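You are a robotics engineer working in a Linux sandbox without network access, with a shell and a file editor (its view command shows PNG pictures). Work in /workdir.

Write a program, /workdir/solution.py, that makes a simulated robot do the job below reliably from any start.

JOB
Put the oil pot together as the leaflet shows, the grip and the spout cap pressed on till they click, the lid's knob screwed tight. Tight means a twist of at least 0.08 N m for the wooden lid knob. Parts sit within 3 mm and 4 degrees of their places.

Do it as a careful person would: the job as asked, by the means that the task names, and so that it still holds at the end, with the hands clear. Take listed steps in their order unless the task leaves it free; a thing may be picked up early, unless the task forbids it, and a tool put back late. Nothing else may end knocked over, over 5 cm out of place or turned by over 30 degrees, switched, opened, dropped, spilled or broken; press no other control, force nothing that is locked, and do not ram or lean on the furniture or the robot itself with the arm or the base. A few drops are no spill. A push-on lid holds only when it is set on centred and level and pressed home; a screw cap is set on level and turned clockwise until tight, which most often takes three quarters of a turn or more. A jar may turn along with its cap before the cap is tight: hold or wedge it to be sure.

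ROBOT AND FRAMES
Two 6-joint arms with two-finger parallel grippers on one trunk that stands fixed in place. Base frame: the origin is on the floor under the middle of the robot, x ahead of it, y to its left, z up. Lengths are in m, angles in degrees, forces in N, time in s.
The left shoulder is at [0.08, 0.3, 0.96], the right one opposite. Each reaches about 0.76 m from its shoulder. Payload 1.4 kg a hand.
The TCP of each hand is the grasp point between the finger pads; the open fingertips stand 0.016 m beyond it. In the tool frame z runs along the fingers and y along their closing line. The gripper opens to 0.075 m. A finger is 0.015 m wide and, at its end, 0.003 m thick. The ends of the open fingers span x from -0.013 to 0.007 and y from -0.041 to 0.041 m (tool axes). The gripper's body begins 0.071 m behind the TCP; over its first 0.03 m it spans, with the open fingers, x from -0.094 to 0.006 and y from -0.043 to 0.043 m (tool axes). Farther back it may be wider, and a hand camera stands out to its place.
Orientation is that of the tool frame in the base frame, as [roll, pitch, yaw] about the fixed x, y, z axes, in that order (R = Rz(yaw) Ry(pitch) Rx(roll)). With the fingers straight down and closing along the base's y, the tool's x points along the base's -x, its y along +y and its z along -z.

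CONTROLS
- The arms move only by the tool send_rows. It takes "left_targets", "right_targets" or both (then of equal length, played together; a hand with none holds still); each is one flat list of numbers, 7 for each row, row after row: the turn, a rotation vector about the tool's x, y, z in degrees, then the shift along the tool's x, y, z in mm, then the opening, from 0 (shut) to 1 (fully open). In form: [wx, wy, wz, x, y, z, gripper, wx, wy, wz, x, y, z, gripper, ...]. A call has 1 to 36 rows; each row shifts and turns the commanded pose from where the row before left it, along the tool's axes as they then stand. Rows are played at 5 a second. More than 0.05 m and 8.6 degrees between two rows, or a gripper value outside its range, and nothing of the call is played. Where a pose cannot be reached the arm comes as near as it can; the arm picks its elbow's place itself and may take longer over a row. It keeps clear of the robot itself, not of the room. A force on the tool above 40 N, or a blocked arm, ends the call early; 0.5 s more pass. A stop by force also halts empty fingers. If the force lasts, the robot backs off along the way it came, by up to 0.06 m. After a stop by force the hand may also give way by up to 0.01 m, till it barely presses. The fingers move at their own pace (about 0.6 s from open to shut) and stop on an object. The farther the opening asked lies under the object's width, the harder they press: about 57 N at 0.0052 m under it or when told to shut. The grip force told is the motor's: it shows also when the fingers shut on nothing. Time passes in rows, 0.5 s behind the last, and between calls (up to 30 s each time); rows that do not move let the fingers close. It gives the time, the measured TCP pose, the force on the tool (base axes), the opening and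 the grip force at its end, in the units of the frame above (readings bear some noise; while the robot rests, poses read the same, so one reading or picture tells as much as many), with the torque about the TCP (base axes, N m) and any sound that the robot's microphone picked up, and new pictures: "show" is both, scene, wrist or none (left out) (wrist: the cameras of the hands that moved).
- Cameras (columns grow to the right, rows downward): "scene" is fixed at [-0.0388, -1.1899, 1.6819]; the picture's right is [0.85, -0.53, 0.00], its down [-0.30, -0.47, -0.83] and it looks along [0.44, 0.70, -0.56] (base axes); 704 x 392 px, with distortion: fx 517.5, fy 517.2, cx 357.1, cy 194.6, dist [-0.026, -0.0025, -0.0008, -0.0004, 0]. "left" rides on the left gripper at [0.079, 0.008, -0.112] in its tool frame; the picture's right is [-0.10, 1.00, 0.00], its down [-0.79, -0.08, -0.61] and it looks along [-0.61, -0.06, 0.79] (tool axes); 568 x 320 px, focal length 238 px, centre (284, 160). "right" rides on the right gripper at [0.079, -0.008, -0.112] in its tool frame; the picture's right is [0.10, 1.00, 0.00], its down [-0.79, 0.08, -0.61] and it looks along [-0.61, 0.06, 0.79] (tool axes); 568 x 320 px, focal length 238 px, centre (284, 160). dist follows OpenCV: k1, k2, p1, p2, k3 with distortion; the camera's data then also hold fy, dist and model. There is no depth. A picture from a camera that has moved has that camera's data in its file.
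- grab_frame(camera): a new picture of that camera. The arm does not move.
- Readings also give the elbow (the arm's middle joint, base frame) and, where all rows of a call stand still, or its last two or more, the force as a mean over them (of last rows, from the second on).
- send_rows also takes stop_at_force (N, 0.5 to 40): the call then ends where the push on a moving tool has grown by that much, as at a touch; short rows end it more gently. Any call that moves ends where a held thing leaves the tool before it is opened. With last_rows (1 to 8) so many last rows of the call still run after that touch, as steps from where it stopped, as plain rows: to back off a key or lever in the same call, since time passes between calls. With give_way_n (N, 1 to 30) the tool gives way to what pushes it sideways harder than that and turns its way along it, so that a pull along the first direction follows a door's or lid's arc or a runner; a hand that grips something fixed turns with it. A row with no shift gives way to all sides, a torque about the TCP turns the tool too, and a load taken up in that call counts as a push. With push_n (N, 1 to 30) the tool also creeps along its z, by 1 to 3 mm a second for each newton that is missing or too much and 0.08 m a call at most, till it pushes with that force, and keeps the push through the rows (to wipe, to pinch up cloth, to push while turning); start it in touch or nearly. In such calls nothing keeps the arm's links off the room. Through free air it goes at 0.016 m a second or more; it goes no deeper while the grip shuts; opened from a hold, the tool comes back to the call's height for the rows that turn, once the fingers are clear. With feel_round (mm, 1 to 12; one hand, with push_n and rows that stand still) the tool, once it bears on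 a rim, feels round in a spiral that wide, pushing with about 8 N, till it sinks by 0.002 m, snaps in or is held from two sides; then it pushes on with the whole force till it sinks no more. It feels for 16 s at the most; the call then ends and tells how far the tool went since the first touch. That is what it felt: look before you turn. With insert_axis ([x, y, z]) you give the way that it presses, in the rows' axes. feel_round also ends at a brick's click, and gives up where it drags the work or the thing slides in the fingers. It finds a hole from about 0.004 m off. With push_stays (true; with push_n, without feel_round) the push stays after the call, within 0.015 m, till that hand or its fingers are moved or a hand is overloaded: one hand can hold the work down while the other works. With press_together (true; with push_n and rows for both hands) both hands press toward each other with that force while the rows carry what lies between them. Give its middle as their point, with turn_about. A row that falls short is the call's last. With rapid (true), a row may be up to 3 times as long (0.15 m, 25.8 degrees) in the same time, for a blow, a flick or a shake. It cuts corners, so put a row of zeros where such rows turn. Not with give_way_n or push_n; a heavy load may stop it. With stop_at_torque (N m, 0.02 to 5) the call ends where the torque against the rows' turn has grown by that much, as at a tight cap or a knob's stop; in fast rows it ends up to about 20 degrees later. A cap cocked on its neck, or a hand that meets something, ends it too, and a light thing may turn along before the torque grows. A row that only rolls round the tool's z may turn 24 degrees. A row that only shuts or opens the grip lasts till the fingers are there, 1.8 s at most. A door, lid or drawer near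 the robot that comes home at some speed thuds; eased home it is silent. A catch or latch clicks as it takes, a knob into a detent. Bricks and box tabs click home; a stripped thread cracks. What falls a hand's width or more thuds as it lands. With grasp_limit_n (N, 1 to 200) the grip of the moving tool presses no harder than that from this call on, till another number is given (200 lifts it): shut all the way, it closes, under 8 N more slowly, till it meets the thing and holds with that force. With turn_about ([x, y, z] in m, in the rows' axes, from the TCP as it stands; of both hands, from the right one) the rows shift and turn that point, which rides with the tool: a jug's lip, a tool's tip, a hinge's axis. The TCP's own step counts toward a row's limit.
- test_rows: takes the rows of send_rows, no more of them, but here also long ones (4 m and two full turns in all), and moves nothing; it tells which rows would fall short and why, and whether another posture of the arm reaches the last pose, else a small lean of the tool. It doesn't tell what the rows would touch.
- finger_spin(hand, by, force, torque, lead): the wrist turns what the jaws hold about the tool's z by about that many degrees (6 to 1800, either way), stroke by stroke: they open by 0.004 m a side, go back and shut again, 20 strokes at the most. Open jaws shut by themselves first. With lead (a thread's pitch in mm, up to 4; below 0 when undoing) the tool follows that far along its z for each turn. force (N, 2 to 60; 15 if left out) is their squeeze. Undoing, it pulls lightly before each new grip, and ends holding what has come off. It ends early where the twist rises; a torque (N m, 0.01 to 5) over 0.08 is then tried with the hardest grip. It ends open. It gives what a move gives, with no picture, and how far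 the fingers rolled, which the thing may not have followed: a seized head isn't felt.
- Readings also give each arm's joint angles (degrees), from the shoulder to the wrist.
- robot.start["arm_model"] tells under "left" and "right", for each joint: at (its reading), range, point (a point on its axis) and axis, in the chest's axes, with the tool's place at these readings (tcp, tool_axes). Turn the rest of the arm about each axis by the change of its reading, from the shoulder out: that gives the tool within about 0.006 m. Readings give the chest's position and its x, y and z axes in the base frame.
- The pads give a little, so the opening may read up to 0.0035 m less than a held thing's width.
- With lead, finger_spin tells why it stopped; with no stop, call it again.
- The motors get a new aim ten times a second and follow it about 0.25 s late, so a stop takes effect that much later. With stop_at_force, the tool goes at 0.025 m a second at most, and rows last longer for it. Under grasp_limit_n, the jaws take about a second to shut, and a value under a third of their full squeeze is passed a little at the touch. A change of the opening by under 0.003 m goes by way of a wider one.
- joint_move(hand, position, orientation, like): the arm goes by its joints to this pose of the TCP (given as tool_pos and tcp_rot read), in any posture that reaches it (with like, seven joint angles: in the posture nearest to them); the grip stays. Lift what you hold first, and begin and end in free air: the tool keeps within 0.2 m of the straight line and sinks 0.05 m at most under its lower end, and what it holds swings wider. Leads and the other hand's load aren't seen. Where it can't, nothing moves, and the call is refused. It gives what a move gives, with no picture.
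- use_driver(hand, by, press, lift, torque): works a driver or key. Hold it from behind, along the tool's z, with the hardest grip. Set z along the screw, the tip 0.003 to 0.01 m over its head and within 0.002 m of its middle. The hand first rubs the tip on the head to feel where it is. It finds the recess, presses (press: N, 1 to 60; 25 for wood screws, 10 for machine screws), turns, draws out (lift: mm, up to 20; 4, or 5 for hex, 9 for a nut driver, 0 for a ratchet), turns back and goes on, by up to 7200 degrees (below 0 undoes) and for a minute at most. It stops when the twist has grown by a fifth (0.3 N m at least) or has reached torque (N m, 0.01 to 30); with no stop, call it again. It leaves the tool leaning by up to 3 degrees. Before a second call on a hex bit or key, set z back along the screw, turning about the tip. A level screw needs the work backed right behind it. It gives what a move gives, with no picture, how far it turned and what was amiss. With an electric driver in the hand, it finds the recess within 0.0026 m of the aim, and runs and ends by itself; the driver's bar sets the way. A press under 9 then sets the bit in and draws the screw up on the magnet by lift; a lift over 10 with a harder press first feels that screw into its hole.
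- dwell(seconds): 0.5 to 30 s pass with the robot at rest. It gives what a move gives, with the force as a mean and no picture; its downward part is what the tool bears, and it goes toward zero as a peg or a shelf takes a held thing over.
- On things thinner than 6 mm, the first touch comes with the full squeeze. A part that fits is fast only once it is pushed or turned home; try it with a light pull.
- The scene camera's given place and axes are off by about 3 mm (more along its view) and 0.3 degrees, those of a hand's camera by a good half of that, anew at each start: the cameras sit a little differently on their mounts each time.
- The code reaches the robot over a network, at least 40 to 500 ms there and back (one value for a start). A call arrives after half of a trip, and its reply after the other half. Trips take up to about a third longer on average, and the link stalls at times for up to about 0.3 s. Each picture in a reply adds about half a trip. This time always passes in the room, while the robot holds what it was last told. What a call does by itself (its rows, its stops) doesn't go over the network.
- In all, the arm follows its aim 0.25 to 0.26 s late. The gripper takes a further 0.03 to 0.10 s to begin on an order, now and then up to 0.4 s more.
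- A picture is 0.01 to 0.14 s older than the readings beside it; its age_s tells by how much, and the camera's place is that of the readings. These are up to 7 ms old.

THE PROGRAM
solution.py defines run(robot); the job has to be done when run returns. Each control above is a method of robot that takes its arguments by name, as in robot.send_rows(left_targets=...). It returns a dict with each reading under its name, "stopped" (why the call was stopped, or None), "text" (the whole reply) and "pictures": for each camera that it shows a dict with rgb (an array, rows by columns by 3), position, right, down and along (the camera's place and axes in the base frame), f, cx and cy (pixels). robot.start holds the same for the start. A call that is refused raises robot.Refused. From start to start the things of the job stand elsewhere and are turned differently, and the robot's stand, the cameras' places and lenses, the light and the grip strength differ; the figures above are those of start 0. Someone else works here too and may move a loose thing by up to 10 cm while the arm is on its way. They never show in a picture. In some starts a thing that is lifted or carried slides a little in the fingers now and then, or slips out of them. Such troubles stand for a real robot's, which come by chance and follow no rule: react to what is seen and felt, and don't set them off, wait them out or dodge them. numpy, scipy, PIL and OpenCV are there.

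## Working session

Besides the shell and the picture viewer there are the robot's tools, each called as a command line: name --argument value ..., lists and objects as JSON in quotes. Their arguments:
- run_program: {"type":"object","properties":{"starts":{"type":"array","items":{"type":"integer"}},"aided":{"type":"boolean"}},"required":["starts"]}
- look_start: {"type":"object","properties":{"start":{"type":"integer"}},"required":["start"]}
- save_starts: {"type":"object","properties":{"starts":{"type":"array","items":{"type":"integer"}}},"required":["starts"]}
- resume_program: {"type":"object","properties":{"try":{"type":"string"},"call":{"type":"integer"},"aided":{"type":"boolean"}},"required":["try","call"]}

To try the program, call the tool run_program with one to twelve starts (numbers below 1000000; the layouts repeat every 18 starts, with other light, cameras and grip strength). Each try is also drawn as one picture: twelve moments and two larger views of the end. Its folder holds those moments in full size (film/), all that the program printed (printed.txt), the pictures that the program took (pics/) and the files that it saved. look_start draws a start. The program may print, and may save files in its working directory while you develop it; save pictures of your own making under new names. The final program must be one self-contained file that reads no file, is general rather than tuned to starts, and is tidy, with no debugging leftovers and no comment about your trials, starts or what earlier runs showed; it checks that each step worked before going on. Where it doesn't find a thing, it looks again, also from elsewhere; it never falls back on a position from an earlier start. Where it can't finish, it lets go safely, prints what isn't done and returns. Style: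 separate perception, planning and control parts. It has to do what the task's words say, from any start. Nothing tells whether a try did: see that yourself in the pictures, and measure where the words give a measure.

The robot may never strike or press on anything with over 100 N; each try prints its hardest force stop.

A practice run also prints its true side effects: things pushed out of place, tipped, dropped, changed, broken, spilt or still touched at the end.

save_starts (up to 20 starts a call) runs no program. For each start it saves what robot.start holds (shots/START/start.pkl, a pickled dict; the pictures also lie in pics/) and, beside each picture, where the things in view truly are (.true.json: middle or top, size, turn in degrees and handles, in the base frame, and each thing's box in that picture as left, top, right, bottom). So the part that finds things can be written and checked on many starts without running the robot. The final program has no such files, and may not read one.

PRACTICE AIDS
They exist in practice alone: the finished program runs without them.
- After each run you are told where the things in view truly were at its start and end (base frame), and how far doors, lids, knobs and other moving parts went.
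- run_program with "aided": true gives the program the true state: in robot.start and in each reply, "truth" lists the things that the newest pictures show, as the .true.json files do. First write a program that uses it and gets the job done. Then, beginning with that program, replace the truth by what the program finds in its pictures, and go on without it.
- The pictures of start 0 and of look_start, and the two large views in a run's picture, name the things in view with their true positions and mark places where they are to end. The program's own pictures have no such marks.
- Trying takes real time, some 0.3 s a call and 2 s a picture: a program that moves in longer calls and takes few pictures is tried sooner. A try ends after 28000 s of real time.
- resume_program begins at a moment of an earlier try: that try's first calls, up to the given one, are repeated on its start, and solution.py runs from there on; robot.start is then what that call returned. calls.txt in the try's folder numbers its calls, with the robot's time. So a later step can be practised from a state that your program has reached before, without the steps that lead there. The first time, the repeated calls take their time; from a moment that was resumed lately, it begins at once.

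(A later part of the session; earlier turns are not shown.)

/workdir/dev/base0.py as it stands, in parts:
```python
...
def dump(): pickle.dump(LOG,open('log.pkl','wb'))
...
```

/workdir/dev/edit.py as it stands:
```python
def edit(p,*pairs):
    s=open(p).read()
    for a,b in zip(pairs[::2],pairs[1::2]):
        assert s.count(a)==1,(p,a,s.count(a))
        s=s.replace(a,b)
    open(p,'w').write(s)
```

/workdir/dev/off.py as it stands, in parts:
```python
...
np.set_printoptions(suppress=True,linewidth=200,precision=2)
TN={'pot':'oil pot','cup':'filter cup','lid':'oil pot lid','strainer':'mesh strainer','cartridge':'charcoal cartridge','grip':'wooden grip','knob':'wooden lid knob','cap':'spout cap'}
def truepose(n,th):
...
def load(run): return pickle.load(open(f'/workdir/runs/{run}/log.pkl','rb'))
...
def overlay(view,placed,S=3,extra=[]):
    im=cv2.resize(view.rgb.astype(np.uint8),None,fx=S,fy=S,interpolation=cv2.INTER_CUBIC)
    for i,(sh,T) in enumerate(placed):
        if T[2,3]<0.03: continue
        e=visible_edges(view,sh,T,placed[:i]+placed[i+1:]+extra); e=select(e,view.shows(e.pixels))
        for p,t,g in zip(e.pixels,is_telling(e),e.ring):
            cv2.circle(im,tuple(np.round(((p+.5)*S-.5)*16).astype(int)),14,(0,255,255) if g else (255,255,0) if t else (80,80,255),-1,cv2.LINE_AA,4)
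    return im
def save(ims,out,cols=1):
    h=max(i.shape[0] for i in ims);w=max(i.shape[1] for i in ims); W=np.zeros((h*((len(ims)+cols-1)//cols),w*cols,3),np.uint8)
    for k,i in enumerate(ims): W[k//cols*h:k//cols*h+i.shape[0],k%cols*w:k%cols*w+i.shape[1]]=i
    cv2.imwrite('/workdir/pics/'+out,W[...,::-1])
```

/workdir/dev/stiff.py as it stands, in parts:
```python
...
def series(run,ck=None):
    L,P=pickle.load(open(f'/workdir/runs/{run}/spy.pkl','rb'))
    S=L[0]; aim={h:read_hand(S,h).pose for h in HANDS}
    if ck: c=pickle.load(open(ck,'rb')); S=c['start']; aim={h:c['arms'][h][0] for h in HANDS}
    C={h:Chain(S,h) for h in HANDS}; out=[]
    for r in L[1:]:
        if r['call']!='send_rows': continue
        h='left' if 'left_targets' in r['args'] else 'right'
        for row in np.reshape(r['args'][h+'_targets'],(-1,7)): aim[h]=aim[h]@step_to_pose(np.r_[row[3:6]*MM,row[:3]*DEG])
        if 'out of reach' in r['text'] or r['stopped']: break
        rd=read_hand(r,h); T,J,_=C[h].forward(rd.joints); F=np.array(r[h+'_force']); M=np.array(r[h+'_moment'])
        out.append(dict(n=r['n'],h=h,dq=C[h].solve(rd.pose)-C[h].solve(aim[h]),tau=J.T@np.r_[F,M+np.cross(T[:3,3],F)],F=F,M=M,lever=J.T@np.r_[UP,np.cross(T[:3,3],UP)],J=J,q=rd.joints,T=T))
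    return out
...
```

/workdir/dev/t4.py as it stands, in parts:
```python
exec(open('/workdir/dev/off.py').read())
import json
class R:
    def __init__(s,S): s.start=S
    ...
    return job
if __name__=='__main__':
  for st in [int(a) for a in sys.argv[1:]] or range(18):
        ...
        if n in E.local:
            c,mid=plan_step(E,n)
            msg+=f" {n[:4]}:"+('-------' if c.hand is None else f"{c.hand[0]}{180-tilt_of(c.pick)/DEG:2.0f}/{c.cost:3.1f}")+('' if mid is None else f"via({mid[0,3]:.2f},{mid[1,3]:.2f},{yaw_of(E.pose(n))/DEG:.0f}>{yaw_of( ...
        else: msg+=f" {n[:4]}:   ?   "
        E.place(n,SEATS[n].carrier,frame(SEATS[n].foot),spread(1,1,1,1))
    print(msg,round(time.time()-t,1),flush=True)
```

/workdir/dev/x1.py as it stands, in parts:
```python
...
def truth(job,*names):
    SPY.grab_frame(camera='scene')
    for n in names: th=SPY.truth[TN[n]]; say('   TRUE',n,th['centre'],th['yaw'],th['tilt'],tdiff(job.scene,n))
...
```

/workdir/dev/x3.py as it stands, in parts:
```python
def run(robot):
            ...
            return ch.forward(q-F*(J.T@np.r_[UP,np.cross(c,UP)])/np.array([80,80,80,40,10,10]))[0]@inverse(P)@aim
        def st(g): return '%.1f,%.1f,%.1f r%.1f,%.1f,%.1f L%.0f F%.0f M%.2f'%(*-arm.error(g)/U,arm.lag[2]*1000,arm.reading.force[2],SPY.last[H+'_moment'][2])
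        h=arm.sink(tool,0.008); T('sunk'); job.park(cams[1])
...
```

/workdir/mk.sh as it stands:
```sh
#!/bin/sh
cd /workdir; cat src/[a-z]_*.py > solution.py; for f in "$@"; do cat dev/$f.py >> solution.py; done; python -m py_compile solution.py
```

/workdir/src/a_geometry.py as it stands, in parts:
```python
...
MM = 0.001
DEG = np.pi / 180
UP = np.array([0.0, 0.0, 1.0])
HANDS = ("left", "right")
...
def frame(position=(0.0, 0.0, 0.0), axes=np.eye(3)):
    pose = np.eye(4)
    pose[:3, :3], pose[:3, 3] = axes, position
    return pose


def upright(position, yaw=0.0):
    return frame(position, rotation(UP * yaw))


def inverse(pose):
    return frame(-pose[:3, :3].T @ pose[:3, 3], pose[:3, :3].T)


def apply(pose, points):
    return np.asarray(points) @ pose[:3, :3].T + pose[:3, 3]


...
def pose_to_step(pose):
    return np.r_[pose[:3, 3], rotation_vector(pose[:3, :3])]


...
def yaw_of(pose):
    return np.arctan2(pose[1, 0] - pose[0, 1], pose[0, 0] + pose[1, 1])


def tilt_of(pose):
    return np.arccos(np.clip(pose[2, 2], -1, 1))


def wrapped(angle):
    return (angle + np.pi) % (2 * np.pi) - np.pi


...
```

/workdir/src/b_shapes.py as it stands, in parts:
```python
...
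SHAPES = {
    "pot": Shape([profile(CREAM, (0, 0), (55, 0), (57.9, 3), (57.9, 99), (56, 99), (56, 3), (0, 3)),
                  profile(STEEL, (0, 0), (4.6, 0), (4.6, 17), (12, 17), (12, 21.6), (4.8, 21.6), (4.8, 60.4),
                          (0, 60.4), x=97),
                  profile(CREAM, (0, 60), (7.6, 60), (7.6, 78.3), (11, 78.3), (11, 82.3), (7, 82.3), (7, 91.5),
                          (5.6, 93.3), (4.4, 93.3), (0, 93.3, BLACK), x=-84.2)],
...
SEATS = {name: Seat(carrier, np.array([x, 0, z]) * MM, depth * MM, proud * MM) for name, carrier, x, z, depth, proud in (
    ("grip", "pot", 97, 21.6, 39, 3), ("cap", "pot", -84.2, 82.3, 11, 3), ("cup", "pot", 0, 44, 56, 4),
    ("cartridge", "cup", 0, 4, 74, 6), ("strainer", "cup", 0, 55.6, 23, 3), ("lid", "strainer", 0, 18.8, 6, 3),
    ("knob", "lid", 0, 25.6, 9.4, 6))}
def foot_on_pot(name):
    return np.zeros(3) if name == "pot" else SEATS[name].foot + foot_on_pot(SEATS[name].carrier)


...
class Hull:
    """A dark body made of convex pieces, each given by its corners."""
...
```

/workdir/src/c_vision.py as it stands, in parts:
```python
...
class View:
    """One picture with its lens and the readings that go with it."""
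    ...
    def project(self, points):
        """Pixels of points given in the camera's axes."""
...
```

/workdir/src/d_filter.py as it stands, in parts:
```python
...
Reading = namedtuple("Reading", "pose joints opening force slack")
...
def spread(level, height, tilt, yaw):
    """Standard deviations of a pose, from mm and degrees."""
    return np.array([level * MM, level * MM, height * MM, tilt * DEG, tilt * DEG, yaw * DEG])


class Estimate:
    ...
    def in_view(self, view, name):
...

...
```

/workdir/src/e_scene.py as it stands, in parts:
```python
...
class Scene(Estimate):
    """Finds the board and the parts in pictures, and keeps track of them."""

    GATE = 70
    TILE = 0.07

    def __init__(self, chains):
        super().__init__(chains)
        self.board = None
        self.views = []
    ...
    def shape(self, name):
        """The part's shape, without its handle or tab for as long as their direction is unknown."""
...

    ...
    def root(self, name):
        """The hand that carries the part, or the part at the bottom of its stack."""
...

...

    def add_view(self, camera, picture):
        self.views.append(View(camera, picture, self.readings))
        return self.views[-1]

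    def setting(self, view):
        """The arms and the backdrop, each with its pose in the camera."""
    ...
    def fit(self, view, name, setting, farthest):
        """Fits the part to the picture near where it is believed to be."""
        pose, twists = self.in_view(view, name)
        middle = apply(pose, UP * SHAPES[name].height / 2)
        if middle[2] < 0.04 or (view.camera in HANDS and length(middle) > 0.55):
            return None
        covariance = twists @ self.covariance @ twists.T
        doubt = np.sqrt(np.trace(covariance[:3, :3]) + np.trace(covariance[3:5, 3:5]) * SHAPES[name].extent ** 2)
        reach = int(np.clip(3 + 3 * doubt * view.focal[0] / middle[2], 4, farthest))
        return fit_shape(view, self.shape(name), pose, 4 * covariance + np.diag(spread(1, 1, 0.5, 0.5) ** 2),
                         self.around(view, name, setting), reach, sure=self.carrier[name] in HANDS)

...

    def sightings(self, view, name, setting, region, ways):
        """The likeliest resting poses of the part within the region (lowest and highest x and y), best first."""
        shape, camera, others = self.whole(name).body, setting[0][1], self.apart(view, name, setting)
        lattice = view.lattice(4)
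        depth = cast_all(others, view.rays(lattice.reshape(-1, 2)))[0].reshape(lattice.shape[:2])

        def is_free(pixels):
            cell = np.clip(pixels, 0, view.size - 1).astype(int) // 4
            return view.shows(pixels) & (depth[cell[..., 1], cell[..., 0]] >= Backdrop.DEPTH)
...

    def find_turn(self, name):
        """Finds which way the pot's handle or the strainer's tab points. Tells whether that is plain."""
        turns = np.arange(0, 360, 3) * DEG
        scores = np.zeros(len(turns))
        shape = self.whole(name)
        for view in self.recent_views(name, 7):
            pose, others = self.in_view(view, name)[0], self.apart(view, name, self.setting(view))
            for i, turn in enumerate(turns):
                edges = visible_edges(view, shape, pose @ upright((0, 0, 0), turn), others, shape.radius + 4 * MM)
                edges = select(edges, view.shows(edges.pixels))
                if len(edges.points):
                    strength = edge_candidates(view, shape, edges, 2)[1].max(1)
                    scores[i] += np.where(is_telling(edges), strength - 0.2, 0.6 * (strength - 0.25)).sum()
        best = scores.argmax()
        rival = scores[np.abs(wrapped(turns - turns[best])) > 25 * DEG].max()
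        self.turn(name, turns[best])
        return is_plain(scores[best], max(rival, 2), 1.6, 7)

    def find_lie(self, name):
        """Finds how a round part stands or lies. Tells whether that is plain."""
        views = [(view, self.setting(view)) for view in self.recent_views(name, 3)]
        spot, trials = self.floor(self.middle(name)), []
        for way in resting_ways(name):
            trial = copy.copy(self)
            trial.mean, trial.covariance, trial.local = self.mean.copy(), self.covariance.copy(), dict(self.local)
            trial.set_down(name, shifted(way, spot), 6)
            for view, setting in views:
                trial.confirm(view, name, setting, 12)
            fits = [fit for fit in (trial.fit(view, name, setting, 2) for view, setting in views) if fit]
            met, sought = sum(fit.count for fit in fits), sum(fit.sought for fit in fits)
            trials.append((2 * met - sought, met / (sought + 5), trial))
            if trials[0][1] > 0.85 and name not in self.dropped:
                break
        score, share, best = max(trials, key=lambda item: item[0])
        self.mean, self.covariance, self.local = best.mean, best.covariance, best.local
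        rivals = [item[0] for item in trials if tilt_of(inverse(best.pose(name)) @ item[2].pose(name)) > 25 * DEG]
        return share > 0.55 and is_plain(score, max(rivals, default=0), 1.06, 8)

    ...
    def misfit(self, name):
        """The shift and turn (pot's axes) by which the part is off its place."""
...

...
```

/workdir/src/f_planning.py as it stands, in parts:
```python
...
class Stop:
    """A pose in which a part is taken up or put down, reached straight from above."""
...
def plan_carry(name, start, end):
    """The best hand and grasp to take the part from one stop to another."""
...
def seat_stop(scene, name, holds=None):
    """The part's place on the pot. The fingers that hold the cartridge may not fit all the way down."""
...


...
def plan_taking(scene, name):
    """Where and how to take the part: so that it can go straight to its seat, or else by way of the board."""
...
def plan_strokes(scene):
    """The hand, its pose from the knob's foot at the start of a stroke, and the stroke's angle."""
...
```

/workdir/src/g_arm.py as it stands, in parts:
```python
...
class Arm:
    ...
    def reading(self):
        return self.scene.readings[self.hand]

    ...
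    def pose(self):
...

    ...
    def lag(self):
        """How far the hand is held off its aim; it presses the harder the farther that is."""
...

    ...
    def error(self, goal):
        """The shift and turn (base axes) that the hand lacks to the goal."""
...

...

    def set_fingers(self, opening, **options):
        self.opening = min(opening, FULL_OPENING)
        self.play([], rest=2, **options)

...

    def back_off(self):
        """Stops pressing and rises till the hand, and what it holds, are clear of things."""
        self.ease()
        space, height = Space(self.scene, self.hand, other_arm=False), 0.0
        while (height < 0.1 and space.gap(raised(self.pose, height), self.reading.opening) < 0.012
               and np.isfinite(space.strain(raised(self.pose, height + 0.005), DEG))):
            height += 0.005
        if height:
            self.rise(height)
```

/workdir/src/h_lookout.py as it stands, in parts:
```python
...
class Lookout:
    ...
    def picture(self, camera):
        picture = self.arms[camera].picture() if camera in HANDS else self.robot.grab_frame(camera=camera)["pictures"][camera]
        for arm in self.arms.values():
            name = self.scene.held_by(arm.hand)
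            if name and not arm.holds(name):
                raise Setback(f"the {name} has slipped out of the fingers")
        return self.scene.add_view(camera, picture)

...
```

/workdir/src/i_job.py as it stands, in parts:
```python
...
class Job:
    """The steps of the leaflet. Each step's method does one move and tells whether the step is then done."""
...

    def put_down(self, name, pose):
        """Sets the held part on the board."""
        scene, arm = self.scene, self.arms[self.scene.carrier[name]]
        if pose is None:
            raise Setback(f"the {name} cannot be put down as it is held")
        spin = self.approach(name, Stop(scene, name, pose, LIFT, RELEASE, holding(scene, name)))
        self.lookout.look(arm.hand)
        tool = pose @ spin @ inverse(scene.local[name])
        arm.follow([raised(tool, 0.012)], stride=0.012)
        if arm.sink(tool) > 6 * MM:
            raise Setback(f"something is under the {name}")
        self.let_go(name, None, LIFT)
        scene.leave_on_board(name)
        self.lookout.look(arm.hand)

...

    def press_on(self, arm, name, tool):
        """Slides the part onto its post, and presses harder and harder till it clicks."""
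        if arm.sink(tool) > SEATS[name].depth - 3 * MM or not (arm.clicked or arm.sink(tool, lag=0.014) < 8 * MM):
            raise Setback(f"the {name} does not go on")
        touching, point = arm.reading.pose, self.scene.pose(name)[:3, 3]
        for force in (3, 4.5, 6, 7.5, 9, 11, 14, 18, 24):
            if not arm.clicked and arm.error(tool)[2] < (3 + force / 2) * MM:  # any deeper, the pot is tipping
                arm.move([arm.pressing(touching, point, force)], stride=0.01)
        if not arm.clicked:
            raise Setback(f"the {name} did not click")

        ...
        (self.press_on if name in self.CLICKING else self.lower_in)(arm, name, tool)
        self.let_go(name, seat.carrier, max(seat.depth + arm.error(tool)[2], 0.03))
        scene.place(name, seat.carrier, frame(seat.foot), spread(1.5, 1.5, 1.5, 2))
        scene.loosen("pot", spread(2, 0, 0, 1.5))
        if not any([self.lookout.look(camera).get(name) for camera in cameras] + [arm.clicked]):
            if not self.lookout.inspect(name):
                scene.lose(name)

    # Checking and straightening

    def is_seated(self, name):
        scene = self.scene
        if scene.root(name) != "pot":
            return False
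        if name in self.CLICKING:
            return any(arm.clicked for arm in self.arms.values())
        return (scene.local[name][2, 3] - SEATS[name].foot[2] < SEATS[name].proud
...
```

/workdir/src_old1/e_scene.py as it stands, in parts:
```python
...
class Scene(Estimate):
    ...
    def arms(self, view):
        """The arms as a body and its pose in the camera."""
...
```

```bash
cd /workdir && cp dev/spy.py dev/spy_old.py && cat > dev/spy.py <<'EOF'


import pickle, os, time, traceback
np.set_printoptions(suppress=True,linewidth=220,precision=1)
U=spread(1,1,1,1)
TN={'pot':'oil pot','cup':'filter cup','lid':'oil pot lid','strainer':'mesh strainer','cartridge':'charcoal cartridge','grip':'wooden grip','knob':'wooden lid knob','cap':'spout cap'}
MID={'pot':[7,0,50],'strainer':[0,-13.5,12.3],'cup':[0,0,39],'lid':[0,0,17.4],'cartridge':[0,0,21],'grip':[0,0,33],'knob':[0,0,13],'cap':[0,0,9]}
TRACE=[None]; T0=time.time()
def say(*a):
    if TRACE[0] is None: TRACE[0]=open('trace.txt','w')
    print(f'[{SPY.n} {SPY.t:.0f}s {time.time()-T0:.0f}r]',*a,file=TRACE[0],flush=True)
class Spy:
    def __init__(s): s.n=0; s.log=[]; s.truth={}; s.pics=[]; s.last=None; s.t=0; s.quiet=0; s.viewn=[]
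    def see(s,r):
        for th in r.get('truth') or []: s.truth[th['name']]=th
    def __getattr__(s,k):
        f=getattr(s.robot,k)
        if k in('start','Refused'): return f
        def call(**kw):
            r=f(**kw); s.n+=1; s.see(r); s.last=r
            s.log.append(dict(r,call=k,args=kw,n=s.n))
            odd=[l for l in r['text'].split('\n') if l.strip() and not l.startswith(('time_s','left_','right_','chest','truth','head pan','left joints allow','right joints allow'))]
            if k!='grab_frame' and (r['stopped'] or (odd and 'show' not in kw) or 'heard' in r['text']): say('  TEXT',{a:b for a,b in kw.items() if 'targets' not in a},' | '.join(odd)[:400])
            if r.get('time_s'): s.t=r['time_s']
            return r
        return call
SPY=Spy()
def tdiff(scene,n):
    th=SPY.truth.get(TN[n])
    if th is None or n not in scene.local: return ''
    T=scene.pose(n); return f"err{(apply(T,np.array(MID[n])*MM)-th['centre'])*1000} tilt {tilt_of(T)/DEG:.1f}/{th['tilt']}"+(f" yaw {wrapped(yaw_of(T)-th['yaw']*DEG)/DEG:.1f}" if n in('pot','strainer') else '')
def tpose(n):
    th=SPY.truth.get(TN[n]); return th and upright(th['centre'],th['yaw']*DEG)@frame(-np.array(MID[n])*MM)
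def tmis(n):
    if tpose(n) is None or tpose('pot') is None: return ''
    m=pose_to_step(inverse(tpose('pot')@frame(foot_on_pot(n)))@tpose(n))/U
    return f"TRUE{m[:3]} t{SPY.truth[TN[n]]['tilt']}"+(f" y{m[5]:.0f}" if n=='strainer' else '')
def wrap(cls,name,after=None,before=None):
    f=getattr(cls,name)
    def g(self,*a,**k):
        if before: before(self,*a,**k)
        r=f(self,*a,**k)
        if after: after(self,r,*a,**k)
        return r
    setattr(cls,name,g)
NOTES=[]; LAST={}
_cs=colour_share
def colour_share(*a): LAST['col']=_cs(*a); return LAST['col']
_ip=is_plain
def is_plain(*a): LAST['plain']=np.array(a[:2],float); return _ip(*a)
wrap(Scene,'fit',lambda self,r,*a:LAST.update(fit=r))
wrap(Scene,'sightings',lambda self,r,*a:LAST.update(sight=r))
def _b(self,*a): self.surprise=-1
def _a(self,r,view,name,*a):
    f=LAST['fit']
    if f and not SPY.quiet: NOTES.append(f"{name[:4]}{'+' if r else '?' if r is None else '-'}%.2f/%d/%.1f/%.1f/%.0f"%(f.share,f.count,*LAST['col'],self.surprise))
wrap(Scene,'confirm',_a,_b)
wrap(Scene,'add_view',lambda self,r,*a:SPY.viewn.append(SPY.n))
def keep(self,view):
    st=self.setting(view); i=self.views.index(view)
    SPY.pics.append(dict(n=SPY.viewn[i],i=i,cam=view.camera,P={n:self.in_view(view,n)[0] for n in self.local},arms=(st[0][0].planes,st[0][0].first,st[0][1])))
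def _a(self,r,view):
    say('look',self.views.index(view),view.camera,' '.join(NOTES).replace('0.','.')); NOTES.clear(); keep(self,view)
wrap(Scene,'study',_a)
wrap(Scene,'search',lambda self,r,view,name,*a:(LAST.get('sight') or a[1:]==(180,)) and say('  search',self.views.index(view),name,r,[(round(float(s),2),(p[:2,3]*1000).round().tolist(),round(tilt_of(p)/DEG)) for s,p in LAST.get('sight',[])[:2]],tdiff(self,name)),lambda *a:LAST.pop('sight',0))
wrap(Scene,'find_turn',lambda self,r,name:say('  turn',name,r,LAST['plain'],tdiff(self,name)))
def _b(self,name): SPY.quiet=1; LAST['plain']=None
def _a(self,r,name): SPY.quiet=0; say('  lie',name,r,LAST['plain'],tdiff(self,name))
wrap(Scene,'find_lie',_a,_b)
wrap(Scene,'lose',None,lambda self,name:say('LOST',name,self.pose(name)[:3,3]*1000,'by',self.carrier[name]))
wrap(Arm,'settle',lambda self,r,goal,*a,**k:say('  settle',self.hand,self.error(goal)/U))
wrap(Arm,'set_fingers',lambda self,r,o,**k:say('  fingers',self.hand,round(o*1000,1),'->',round(self.reading.opening*1000,1),SPY.last[self.hand+'_gripper_force']))
wrap(Arm,'travel',lambda self,r,goal,*a:say('  travel',self.hand,goal[:3,3]*1000,'q',(self.reading.joints/DEG).round(),'err',self.error(goal)/U))
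wrap(Arm,'back_off',lambda self,r:say('  backoff',self.hand,self.pose[:3,3]*1000))
SINK=[]
def _st(self): return '%.1f,%.1f,%.1f L%.0f F%.0f'%(*(-self.error(SINK[0])[:3]*1000),self.lag[2]*1000,self.reading.force[2])
wrap(Arm,'move',lambda self,r,*a,**k:SINK and SINK.append(_st(self)))
def _a(self,r,*a,**k): say('  sink',round(r*1000,1),' | '.join(SINK[1:][-9:])); del SINK[1:]
def _b(self,goal,*a,**k): SINK[:]=[goal]
wrap(Arm,'sink',_a,_b)
wrap(Job,'press_on',lambda self,*a:say('  press',' | '.join(SINK[1:])))
def stack(sc,*names):
    for n in names: n in sc.local and say('   SITS',n,sc.misfit(n)/U,tmis(n))
wrap(Job,'take',lambda self,r,name:say('took',name,self.scene.carrier[name],'lean',round(180-tilt_of(self.scene.local[name])/DEG),tdiff(self.scene,name)))
wrap(Job,'line_up',lambda self,r,name,stop:say('lined',name,tdiff(self.scene,name),'pot',tdiff(self.scene,'pot'),r[1]))
wrap(Job,'put_on',lambda self,r,name,stop:(say('PUT',name,'pot',SPY.truth.get(TN['pot'],{}).get('centre'),SPY.truth.get(TN['pot'],{}).get('yaw')),stack(self.scene,name)))
wrap(Job,'put_down',lambda self,r,name,pose:say('PUTDOWN',name,pose[:3,3]*1000,tdiff(self.scene,name)))
wrap(Job,'straighten',lambda self,r,name:say('STRAIGHTENED',name),lambda self,name:(checkpoint(self,'str'),say('STRAIGHTEN',name)))
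wrap(Lookout,'inspect',lambda self,r,name:(say('inspected',name,r),stack(self.scene,*[n for n in('cup','strainer','lid',name)[:3+(name not in Job.LOOSE)] if self.scene.root(n)=='pot'])))
wrap(Lookout,'seek',lambda self,r,name:say('found',name,tdiff(self.scene,name)),lambda self,name:say('SEEK',name))
REL=[None,0]
def _rel():
    t=SPY.truth
    if TN['knob'] not in t or TN['lid'] not in t: return ''
    rel=t[TN['knob']]['yaw']-t[TN['lid']]['yaw']
    if REL[0] is not None: REL[1]+=wrapped((rel-REL[0]+40)*DEG)/DEG-40
    REL[0]=rel; return f"REL {REL[1]:.0f} lidyaw {t[TN['lid']]['yaw']} knobz {t[TN['knob']]['foot_top_z'][0]-t[TN['lid']]['foot_top_z'][0]:.3f} t{t[TN['knob']]['tilt']}"
wrap(Arm,'twist',lambda self,r,axis,angle,shift,*a,**k:say('  twist',round(angle/DEG),'stop',r,'shift',shift[:2]*1000),lambda self,axis,*a,**k:say('  before',_rel(),'lid',self.scene.misfit('lid')[:2]*1000,tmis('lid'),'str',tmis('strainer'),'cup',tmis('cup'),'inhand',apply(inverse(self.pose),axis)*1000))
wrap(Job,'recover',lambda self,r:checkpoint(self,'rec'),lambda self:say('SETBACK',traceback.format_exc().strip().split('\n')[-1][:200]))
SK=('mean','covariance','local','carrier','board','unsure','doubts','dropped')
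def checkpoint(job,tag):
    sc=job.scene
    pickle.dump(dict(n=SPY.n,start={k:v for k,v in job.first.items() if k!='pictures'},scene={k:getattr(sc,k) for k in SK},readings={h:tuple(sc.readings[h]) for h in HANDS},arms={h:(a.aim,a.opening) for h,a in job.arms.items()},step=job.step,tight=job.tight,truth=SPY.truth),open(f'ck_{SPY.n}.pkl','wb')); say('CHECKPOINT',tag)
def restore(job,ck):
    for k,v in ck['scene'].items(): setattr(job.scene,k,v)
    for h,a in job.arms.items(): a.aim,a.opening=ck['arms'][h]
    job.scene.readings={h:Reading(*ck['readings'][h]) for h in HANDS}
    job.scene.unsure={n:0 for n in job.scene.unsure}; job.tight=ck['tight']; job.first=ck['start']; SPY.n=ck['n']; SPY.truth.update(ck['truth']); job.skip=ck['step']
_attempt=Job.attempt
def attempt(self,step):
    self.step+=1
    if self.step<self.skip: return True
    if self.step==1: [say(n,tdiff(self.scene,n)) for n in SHAPES]
    if self.step: checkpoint(self,f'step {self.step}')
    return _attempt(self,step)
Job.attempt=attempt
def run(robot):
    SPY.robot=robot; SPY.see(robot.start); SPY.log.append(dict(robot.start,call='start',n=0))
    if robot.start.get('time_s',1)>0:
        ck=pickle.load(open(open('/workdir/dev/resume.txt').read().strip(),'rb')); SPY.start=ck['start']; job=Job(SPY); restore(job,ck); SPY.log[0]['ck']=ck
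    else:
        job=Job(SPY); job.first=robot.start; job.skip=0
    job.step=-1; SPY.job=job
    try:
        job.run(); SPY.grab_frame(camera='scene'); say('END'); stack(job.scene,*SEATS); say(_rel())
    except Exception: traceback.print_exc(); say(traceback.format_exc())
    pickle.dump((SPY.log,SPY.pics),open('spy.pkl','wb'))
EOF
cat > dev/ov.py <<'EOF'
exec(open('/workdir/dev/off.py').read())
def views(run):
    L,P=pickle.load(open(f'/workdir/runs/{run}/spy.pkl' if '/' not in run else run+'/spy.pkl','rb'))
    N={r['n']:r for r in L}; out={}
    for p in P:
        v=View(p['cam'],N[p['n']]['pictures'][p['cam']],None); h=Hull.__new__(Hull); h.planes,h.first=p['arms'][:2]
        out[p['i']]=(v,p['P'],(h,p['arms'][2]))
    return out
if __name__=='__main__':
    V=views(sys.argv[1]); ims=[]
    for a in sys.argv[2:]:
        i,*n=a.split(':'); v,P,arms=V[int(i)]; raw='raw' in n; n=[k for k in n if k!='raw']
        S=3 if n else 1.4
        im=overlay(v,[(SHAPES[k],T) for k,T in P.items()],S,[arms]) if not raw else cv2.resize(v.rgb.astype(np.uint8),None,fx=S,fy=S,interpolation=cv2.INTER_CUBIC)
        if n:
            c=v.project(apply(P[n[0]],UP*SHAPES[n[0]].height/2))*S; x=int(np.clip(c[0]-320,0,im.shape[1]-640)); y=int(np.clip(c[1]-260,0,im.shape[0]-520)); im=im[y:y+520,x:x+640]
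        im=np.ascontiguousarray(im[::-1,::-1] if v.camera!='scene' else im); cv2.putText(im,a,(5,20),0,0.7,(255,0,255),2); ims.append(im)
    save(ims,'ov.png',3 if ims[0].shape[1]<700 and len(ims)>4 else 2)
EOF
cat > dev/replay.py <<'EOF'
# replay.py RUN [checkpoint call]: runs the present source against the recorded replies
import sys,pickle,glob,os
os.makedirs('/tmp/rp',exist_ok=True); os.chdir('/tmp/rp')
for f in sorted(glob.glob('/workdir/src/[a-z]_*.py'))+['/workdir/dev/spy.py']: exec(compile(open(f).read(),f,'exec'))
class Diverged(Exception): pass
class Mock:
    class Refused(Exception): pass
    def __init__(s,L,k): s.L=L; s.k=k; s.start=L[0]
    def __getattr__(s,name):
        def call(**kw):
            s.k+=1
            if s.k>=len(s.L) or s.L[s.k]['n']>STOP or s.L[s.k]['call']!=name or set(kw)!=set(s.L[s.k]['args']): raise Diverged(s.k)
            return s.L[s.k]
        return call
RUN=sys.argv[1]; L,_=pickle.load(open(f'/workdir/runs/{RUN}/spy.pkl','rb')); STOP=int(sys.argv[3]) if len(sys.argv)>3 else 1e9
n=int(sys.argv[2]) if len(sys.argv)>2 else 0
ck=pickle.load(open(f'/workdir/runs/{RUN}/ck_{n}.pkl','rb')) if n else L[0].get('ck')
TRACE[0]=sys.stdout
SPY.robot=Mock(L,next((i for i,r in enumerate(L) if r['n']==n),0)); SPY.see(L[0]); SPY.log.append(L[0])
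if ck: SPY.start=ck['start']
job=Job(SPY); job.first=SPY.start; job.skip=0; job.step=-1; sc=job.scene
if ck: restore(job,ck)
try: job.run()
except Diverged as e: print('diverged at',e)
pickle.dump((SPY.log,SPY.pics),open('spy.pkl','wb'))
EOF
cat > /tmp/e.py <<'EOF'
exec(open('/workdir/dev/edit.py').read())
s=open('dev/t4.py').read()
a=s.index("            c,mid=plan_step"); b=s.index("        else: msg+=f\" {n[:4]}:   ?")
s=s[:a]+'''            stop,c=plan_taking(E,n); direct=plan_carry(n,stop,seat_stop(E,n)).hand
            msg+=f" {n[:4]}:"+('-------' if c.hand is None else f"{c.hand[0]}{180-tilt_of(c.pick)/DEG:2.0f}/{c.cost:3.1f}")+('' if direct else "via")
'''+s[b:]
s=s.replace("    print(msg,","""    h,s0,sw=plan_strokes(E); stop=Stop(E,'strainer',E.pose('strainer'),0.03,0.008); c=plan_carry('strainer',stop,stop)
    stop=Stop(E,'lid',E.pose('lid'),0.03,0.008); c2=plan_carry('lid',stop,stop)
    msg+=f" screw {h} {180-tilt_of(s0)/DEG:.0f} {sw/DEG:.0f} tab {c.hand} {c.cost:.1f} lid {c2.hand}"
    print(msg,""")
open('dev/t4.py','w').write(s)
EOF
python /tmp/e.py; export OMP_NUM_THREADS=1; (python dev/t4.py 0 1 2 3 4 5 6 7 8 > /tmp/a.txt 2>&1 & python dev/t4.py 27 28 11 12 31 14 15 16 17 > /tmp/b.txt 2>&1; wait); cat /tmp/a.txt /tmp/b.txt
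```

```text
Traceback (most recent call last):
  File "/workdir/dev/t4.py", line 19, in <module>
    job=truejob(st); t=time.time()
  File "/workdir/dev/t4.py", line 12, in truejob
    job=Job(R(S)); E=job.scene
  File "/workdir/src/i_job.py", line 13, in __init__
    self.troubles = (Setback, robot.Refused)
                              ^^^^^^^^^^^^^
AttributeError: 'R' object has no attribute 'Refused'
Traceback (most recent call last):
  File "/workdir/dev/t4.py", line 19, in <module>
    job=truejob(st); t=time.time()
  File "/workdir/dev/t4.py", line 12, in truejob
    job=Job(R(S)); E=job.scene
  File "/workdir/src/i_job.py", line 13, in __init__
    self.troubles = (Setback, robot.Refused)
                              ^^^^^^^^^^^^^
AttributeError: 'R' object has no attribute 'Refused'
```

```bash
cd /workdir && sed -i 's/^class R:/class R:\n    Refused=KeyboardInterrupt/' dev/t4.py; export OMP_NUM_THREADS=1; (python dev/t4.py 0 1 2 3 4 5 6 7 8 > /tmp/a.txt 2>&1 & python dev/t4.py 27 28 11 12 31 14 15 16 17 > /tmp/b.txt 2>&1; wait); cat /tmp/a.txt /tmp/b.txt
```

```text
 0 pot 0.52 -0.18  104 r 0.48 grip:r20/0.4 cap:r15/1.0 cup:r25/1.0 cart:r25/0.3 stra:r10/0.6via lid:r40/1.4 knob:r25/0.2 screw right 25 120 tab right 3.7 lid right 5.6
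 1 pot 0.50  0.01  -91 r 0.52 grip:r20/0.3 cap:l35/1.8 cup:l25/0.9 cart:r30/0.6 stra:r20/0.4 lid:l25/0.4 knob:r30/0.4 screw left 35 108 tab left 0.9 lid left 5.9
 2 pot 0.43  0.00  -19 r 0.47 grip:l30/3.1 cap:l15/0.9 cup:l20/0.8 cart:r20/0.2 stra:r20/0.3 lid:l20/0.2 knob:r20/0.2 screw left 25 120 tab right 0.9 lid left 6.5
 3 pot 0.51 -0.01   71 r 0.54 grip:l25/0.4 cap:r15/1.1 cup:l30/1.1 cart:r30/0.6 stra:r45/3.5 lid:l30/0.6 knob:r30/0.4 screw left 40 96 tab None inf lid right 4.7
 4 pot 0.47 -0.13  178 r 0.44 grip:r20/0.3 cap:r25/1.1 cup:r25/0.9 cart:r20/0.2 stra:r15/0.3via lid:l40/1.2 knob:r25/0.2 screw right 15 120 tab left 1.8 lid right 5.9
 5 pot 0.45 -0.05  -89 r 0.46 grip:r20/0.2 cap:l15/1.1 cup:l25/0.9 cart:r20/0.2 stra:r30/1.8via lid:l25/0.4 knob:r25/0.2 screw right 20 120 tab right 0.9 lid right 7.1
 6 pot 0.54 -0.04  178 r 0.55 grip:l25/0.4 cap:r40/2.2 cup:l35/1.5 cart:r30/0.6 stra:r15/0.3via lid:l35/1.0 knob:r30/0.5 screw right 40 96 tab left 3.4 lid right 4.6
 7 pot 0.50  0.05  -90 r 0.51 grip:r20/0.3 cap:l40/2.1 cup:l25/0.9 cart:r35/1.0 stra:r25/0.5 lid:l20/0.3 knob:r35/0.6 screw left 30 108 tab left 0.8 lid left 4.2
 8 pot 0.50 -0.14  -90 r 0.47 grip:r20/0.2 cap:r20/1.0 cup:r30/1.1 cart:r20/0.2 stra:r20/0.2 lid:l45/1.7 knob:r25/0.2 screw right 25 120 tab right 0.7 lid right 4.3
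27 pot 0.40  0.05  -90 r 0.42 grip:r20/0.3 cap:l15/1.0 cup:l20/0.7 cart:r20/0.2 stra:r20/0.6 lid:l15/0.2 knob:r20/0.4 screw left 10 120 tab left 0.9 lid left 7.6
28 pot 0.58 -0.07  100 r 0.57 grip:r45/1.7 cap:r30/1.4 cup:l45/2.5 cart:r35/1.1 stra:r45/3.8 lid:l45/2.0 knob:r35/0.7 screw right 50 96 tab None inf lid right 3.6
11 pot 0.55  0.00  -90 r 0.57 grip:r25/0.4 cap:l25/1.2 cup:l35/1.4 cart:r35/1.1 stra:r25/0.5 lid:l35/0.9 knob:r35/0.7 screw left 50 96 tab left 0.9 lid left 3.8
12 pot 0.50 -0.10  -90 r 0.48 grip:r30/0.7 cap:l30/1.4 cup:r35/1.4 cart:r20/0.3 stra:r15/0.8via lid:l40/1.2 knob:r25/0.2 screw right 25 120 tab right 0.8 lid right 5.6
31 pot 0.55 -0.05  -90 r 0.55 grip:r25/0.4 cap:l30/1.4 cup:l40/1.8 cart:r30/0.7 stra:r20/0.3 lid:l40/1.3 knob:r30/0.5 screw right 40 96 tab right 0.8 lid right 3.8
14 pot 0.50  0.01  -90 r 0.53 grip:r35/0.9 cap:r35/1.8 cup:l25/0.9 cart:r30/0.6 stra:r20/1.1 lid:l25/0.4 knob:r30/0.4 screw left 40 108 tab left 0.9 lid left 4.2
15 pot 0.49 -0.05  -89 r 0.50 grip:r40/1.2 cap:l20/1.2 cup:l30/1.2 cart:r20/0.3 stra:r 5/2.5 lid:l30/0.6 knob:r25/0.2 screw right 30 114 tab right 0.8 lid right 4.9
16 pot 0.54  0.04  -85 r 0.55 grip:l45/2.5 cap:l20/1.0 cup:l30/1.1 cart:r40/1.9 stra:r25/0.6 lid:l30/0.6 knob:r40/0.9 screw left 40 96 tab left 0.9 lid left 4.0
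17 pot 0.43 -0.10   -3 r 0.42 grip:r20/0.3 cap:l25/1.2 cup:l30/1.1 cart:r25/0.3 stra:r10/1.9 lid:l30/0.5 knob:r20/0.2 screw right 10 120 tab right 1.4 lid right 5.9
```

```bash
cd /workdir && for r in 013 015; do echo $r; grep -h "turned" runs/${r}_start1/trace.txt | sed 's/.*turned/turned/' | cut -c1-200; done; ./mk.sh spy
```

```text
013
015
turned True -49: 1.0,1.3,-2.3 r0.4,0.2,0.0 L37 F5 M0.00 REL -49 lid [494  18 924] y-148 str [479  18 900] y-88 cup [491  17 871] y-112 pot [491  10 838] y-88 0.935
turned True -49: 1.7,2.8,-2.8 r0.2,0.2,0.0 L35 F2 M0.01 REL -145 lid [492  20 924] y-152 str [478  18 900] y-89 cup [491  17 871] y-112 pot [492  10 838] y-88 0.935
turned True -50: -0.9,3.1,-3.2 r0.7,1.0,-0.0 L35 F3 M0.05 REL -246 lid [492  21 924] y-152 str [478  19 900] y-89 cup [491  18 871] y-112 pot [492  10 838] y-88 0.934
turned True -49: 0.8,3.0,-3.5 r0.0,0.2,0.0 L35 F4 M0.05 REL -343 lid [491  21 924] y-155 str [478  19 900] y-90 cup [491  18 871] y-112 pot [492  11 838] y-89 0.934
turned True -49: -0.3,4.5,-3.6 r0.3,0.7,0.0 L35 F2 M0.13 REL -441 lid [491  22 924] y-157 str [478  20 900] y-91 cup [491  18 871] y-112 pot [492  11 838] y-89 0.934
turned True -49: 1.3,3.5,-3.1 r0.1,0.0,-0.0 L35 F4 M0.04 REL -537 lid [491  22 924] y-161 str [478  21 900] y-92 cup [491  19 871] y-112 pot [492  11 838] y-89 0.934
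turned True -49: -0.9,4.0,-2.9 r0.5,0.7,-0.0 L36 F9 M0.09 REL -636 lid [491  22 924] y-161 str [478  21 900] y-92 cup [492  19 871] y-112 pot [492  11 838] y-89 0.933
turned True -49: -1.0,4.7,-3.0 r0.4,0.8,-0.0 L35 F4 M0.06 REL -734 lid [491  22 924] y-162 str [478  21 900] y-93 cup [492  19 871] y-112 pot [493  11 838] y-89 0.933
turned True -49: -1.0,4.9,-3.2 r0.6,0.7,0.0 L35 F5 M0.01 REL -833 lid [492  23 924] y-163 str [478  22 900] y-93 cup [492  19 871] y-112 pot [493  11 838] y-89 0.933
turned True -49: 0.5,6.0,-3.5 r0.1,0.6,0.0 L35 F1 M0.12 REL -929 lid [492  23 924] y-166 str [478  22 900] y-94 cup [492  19 871] y-112 pot [493  11 838] y-89 0.932
turned True -49: -0.2,6.3,-2.9 r0.5,0.4,-0.0 L35 F11 M0.05 REL -1028 lid [492  23 924] y-168 str [478  23 900] y-94 cup [492  19 871] y-112 pot [493  11 838] y-89 0.932
turned False 16: 3.0,3.9,-0.8 r0.2,-0.7,0.0 L0 F-1 M0.02 REL -1062 lid [493  23 925] y-171 str [479  23 900] y-95 cup [492  20 871] y-112 pot [493  11 838] y-89 0.933
```

run_program --starts '[0,3,10,11]' --aided true

```text
start 0: the program ran to its end; ended at 1079 s after 601 calls; force stops 0; side effects: none; picture: runs/017_start0/film.png
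truly, at the start (base frame, m): oil pot middle [0.517, -0.17, 0.838], turned 104.0 degrees; filter cup middle [0.51, 0.045, 0.827], turned -90.0 degrees; charcoal cartridge middle [0.54, -0.544, 0.809], turned 61.0 degrees; mesh strainer middle [0.497, -0.355, 0.8], turned -90.0 degrees; oil pot lid middle [0.407, 0.222, 0.805], turned -147.0 degrees; wooden lid knob middle [0.444, -0.521, 0.801], turned 87.0 degrees; wooden grip middle [0.391, -0.14, 0.821], turned 32.0 degrees; spout cap middle [0.375, -0.345, 0.797], turned -115.0 degrees; green prep board middle [0.47, -0.15, 0.784], turned -90.0 degrees
truly, at the end (base frame, m): oil pot middle [0.518, -0.17, 0.838], turned 104.0 degrees; filter cup middle [0.52, -0.176, 0.871], turned -125.0 degrees; mesh strainer middle [0.535, -0.172, 0.9], turned 105.0 degrees; oil pot lid middle [0.52, -0.176, 0.924], turned 146.0 degrees; wooden lid knob middle [0.52, -0.176, 0.945], turned 117.0 degrees; wooden grip middle [0.496, -0.083, 0.843], turned 9.0 degrees; spout cap middle [0.54, -0.259, 0.879], turned -101.0 degrees; green prep board middle [0.47, -0.15, 0.784], turned -90.0 degrees; chilli middle [0.645, -0.45, 0.813], turned -96.0 degrees; chilli middle [0.685, -0.45, 0.812], turned -82.0 degrees
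truly, parts that move: right knob of the stove turns from 0 (shut) to 160 (open) degrees: 0 at the start, 0 to 0 on the way, 0 at the end; top drawer slides from 0 (shut) to 475 (open) mm: 0 at the start, 0 to 0 on the way, 0 at the end; second drawer slides from 0 (shut) to 475 (open) mm: 0 at the start, 0 to 0 on the way, 0 at the end; dry goods cupboard door turns from 0 (shut) to 108 (open) degrees: 0 at the start, 0 to 0 on the way, 0 at the end; right pan cupboard door turns from 0 (shut) to 108 (open) degrees: 0 at the start, 0 to 0 on the way, 0 at the end
Done: find the parts.
Done: put the grip on.
Done: put the cap on.
Setback: the cup is not where it was.
Done: put the cup on.
Done: put the cartridge on.
Done: put the strainer on.
Done: put the lid on.
Done: put the knob on.
Done: screw the knob tight.
The oil pot is put together.

start 3: the program ran to its end; ended at 393 s after 241 calls; force stops 0; side effects: none; picture: runs/017_start3/film.png
truly, at the start (base frame, m): oil pot middle [0.516, 0.001, 0.838], turned 71.0 degrees; filter cup middle [0.539, 0.194, 0.827], turned 89.0 degrees; charcoal cartridge middle [0.373, -0.244, 0.809], turned -168.0 degrees; mesh strainer middle [0.498, -0.33, 0.8], turned 78.0 degrees; oil pot lid middle [0.409, 0.35, 0.805], turned -73.0 degrees; wooden lid knob middle [0.371, -0.17, 0.801], turned 95.0 degrees; wooden grip middle [0.367, -0.032, 0.821], turned 52.0 degrees; spout cap middle [0.399, 0.017, 0.797], turned 111.0 degrees; green prep board middle [0.47, 0.0, 0.784], turned -90.0 degrees; white bowl with a dark rim middle [0.68, 0.25, 0.81], turned -90.0 degrees
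truly, at the end (base frame, m): oil pot middle [0.516, 0.001, 0.838], turned 71.0 degrees; filter cup middle [0.514, -0.007, 0.871], turned 74.0 degrees; mesh strainer middle [0.498, -0.33, 0.8], turned 78.0 degrees; oil pot lid middle [0.409, 0.35, 0.805], turned -73.0 degrees; wooden lid knob middle [0.371, -0.17, 0.801], turned 95.0 degrees; wooden grip middle [0.545, 0.086, 0.843], turned 76.0 degrees; spout cap middle [0.487, -0.086, 0.879], turned 68.0 degrees; chilli middle [0.645, -0.3, 0.813], turned -96.0 degrees; right knob of the stove middle [0.625, 0.6, 0.832], turned to 0.0 degrees (shut 0.0, open 160.0); chilli middle [0.685, -0.3, 0.812], turned -82.0 degrees
truly, parts that move: right knob of the stove turns from 0 (shut) to 160 (open) degrees: 0 at the start, 0 to 0 on the way, 0 at the end; top drawer slides from 0 (shut) to 475 (open) mm: 0 at the start, 0 to 0 on the way, 0 at the end; second drawer slides from 0 (shut) to 475 (open) mm: 0 at the start, 0 to 0 on the way, 0 at the end; dry goods cupboard door turns from 0 (shut) to 108 (open) degrees: 0 at the start, 0 to 0 on the way, 0 at the end
Done: find the parts.
Done: put the grip on.
Done: put the cap on.
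Done: put the cup on.
Done: put the cartridge on.
Setback: the strainer is not where it was.
Setback: the strainer is not where it was.
Setback: the strainer is not where it was.
Setback: the strainer is not where it was.
Setback: the strainer is not where it was.
Setback: the strainer is not where it was.
Setback: the strainer is not where it was.
Setback: the strainer is not where it was.
Setback: the strainer is not where it was.
Setback: the strainer is not where it was.
Setback: the strainer is not where it was.
Setback: the strainer is not where it was.
Setback: the strainer is not where it was.
Setback: the strainer is not where it was.
Setback: the strainer is not where it was.
Setback: the strainer is not where it was.
Not done: put the strainer on; put the lid on; put the knob on; screw the knob tight.

start 10: the program ran to its end; ended at 238 s after 119 calls; force stops 0; side effects: none; picture: runs/017_start10/film.png
truly, at the start (base frame, m): oil pot middle [0.578, -0.061, 0.838], turned 100.0 degrees; filter cup middle [0.541, 0.193, 0.827], turned -174.0 degrees; charcoal cartridge middle [0.437, -0.463, 0.806], turned 19.0 degrees; mesh strainer middle [0.562, -0.397, 0.8], turned 16.0 degrees; oil pot lid middle [0.52, 0.361, 0.804], turned 75.0 degrees; wooden lid knob middle [0.421, -0.215, 0.801], turned 102.0 degrees; wooden grip middle [0.543, -0.241, 0.821], turned -11.0 degrees; spout cap middle [0.391, -0.065, 0.791], turned 90.0 degrees
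truly, at the end (base frame, m): oil pot middle [0.578, -0.061, 0.838], turned 101.0 degrees; filter cup middle [0.541, 0.193, 0.827], turned -174.0 degrees; charcoal cartridge middle [0.437, -0.463, 0.806], turned 19.0 degrees; mesh strainer middle [0.562, -0.397, 0.8], turned 16.0 degrees; oil pot lid middle [0.52, 0.361, 0.804], turned 75.0 degrees; wooden lid knob middle [0.421, -0.215, 0.801], turned 102.0 degrees; wooden grip middle [0.561, 0.027, 0.843], turned 3.0 degrees; spout cap middle [0.391, -0.065, 0.791], turned 90.0 degrees; chilli middle [0.695, -0.35, 0.813], turned -96.0 degrees
truly, parts that move: right knob of the stove turns from 0 (shut) to 160 (open) degrees: 0 at the start, 0 to 0 on the way, 0 at the end; top drawer slides from 0 (shut) to 475 (open) mm: 0 at the start, 0 to 0 on the way, 0 at the end; dry goods cupboard door turns from 0 (shut) to 108 (open) degrees: 0 at the start, 0 to 0 on the way, 0 at the end; second drawer slides from 0 (shut) to 475 (open) mm: 0 at the start, 0 to 0 on the way, 0 at the end
Done: find the parts.
Done: put the grip on.
Setback: the cap is not where it was.
Setback: the cap is not where it was.
Setback: the cap is not where it was.
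Setback: the cap is not where it was.
Setback: the cap is not where it was.
Setback: the cap is not where it was.
Setback: the cap is not where it was.
Setback: the cap is not where it was.
Setback: the cap is not where it was.
Setback: the cap is not where it was.
Setback: the cap is not where it was.
Setback: the cap is not where it was.
Setback: the cap is not where it was.
Setback: the cap is not where it was.
Setback: the cap is not where it was.
Setback: the cap is not where it was.
Not done: put the cap on; put the cup on; put the cartridge on; put the strainer on; put the lid on; put the knob on; screw the knob tight.

start 11: the program ran to its end; ended at 1410 s after 841 calls; force stops 2, the hardest at 40 N; side effects: none; picture: runs/017_start11/film.png
truly, at the start (base frame, m): oil pot middle [0.55, -0.007, 0.838], turned -90.0 degrees; filter cup middle [0.559, 0.195, 0.827], turned -90.0 degrees; charcoal cartridge middle [0.429, -0.212, 0.809], turned 175.0 degrees; mesh strainer middle [0.549, -0.205, 0.8], turned -90.0 degrees; oil pot lid middle [0.465, 0.392, 0.805], turned -68.0 degrees; wooden lid knob middle [0.568, -0.422, 0.795], turned 153.0 degrees; wooden grip middle [0.436, 0.057, 0.821], turned 72.0 degrees; spout cap middle [0.396, -0.002, 0.789], turned -60.0 degrees; chilli middle [0.695, -0.3, 0.813], turned -96.0 degrees; green prep board middle [0.52, 0.0, 0.784], turned -90.0 degrees; chilli middle [0.735, -0.3, 0.812], turned -82.0 degrees; garlic bulb middle [0.8, -0.25, 0.828], turned -90.0 degrees; wooden board middle [0.8, -0.295, 0.791], turned 0.0 degrees; dry goods cupboard door middle [0.419, -0.246, 0.448], turned to 0.0 degrees (shut 0.0, open 108.0)
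truly, at the end (base frame, m): oil pot middle [0.556, -0.002, 0.838], turned -95.0 degrees; filter cup middle [0.558, 0.006, 0.871], turned -111.0 degrees; mesh strainer middle [0.543, 0.006, 0.9], turned -94.0 degrees; oil pot lid middle [0.555, 0.005, 0.924], turned -141.0 degrees; wooden lid knob middle [0.555, 0.005, 0.945], turned -131.0 degrees; wooden grip middle [0.547, -0.091, 0.843], turned 39.0 degrees; spout cap middle [0.564, 0.089, 0.879], turned -54.0 degrees
truly, parts that move: dry goods cupboard door turns from 0 (shut) to 108 (open) degrees: 0 at the start, 0 to 0 on the way, 0 at the end; right knob of the stove turns from 0 (shut) to 160 (open) degrees: 0 at the start, 0 to 0 on the way, 0 at the end; top drawer slides from 0 (shut) to 475 (open) mm: 0 at the start, 0 to 0 on the way, 0 at the end; second drawer slides from 0 (shut) to 475 (open) mm: 0 at the start, 0 to 0 on the way, 0 at the end
Done: find the parts.
Done: put the grip on.
Done: put the cap on.
Setback: the cup does not go in.
Done: put the cup on.
Done: put the cartridge on.
Setback: stopped in row 9 (right hand): the held thing left the tool; the commanded pose is now the measured one.
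Done: put the strainer on.
Done: put the lid on.
Setback: the knob does not go in.
Done: put the knob on.
Setback: the fingers do not get round the knob.
Setback: the fingers do not get round the knob.
Setback: the fingers missed the knob.
Done: screw the knob tight.
The oil pot is put together.
```

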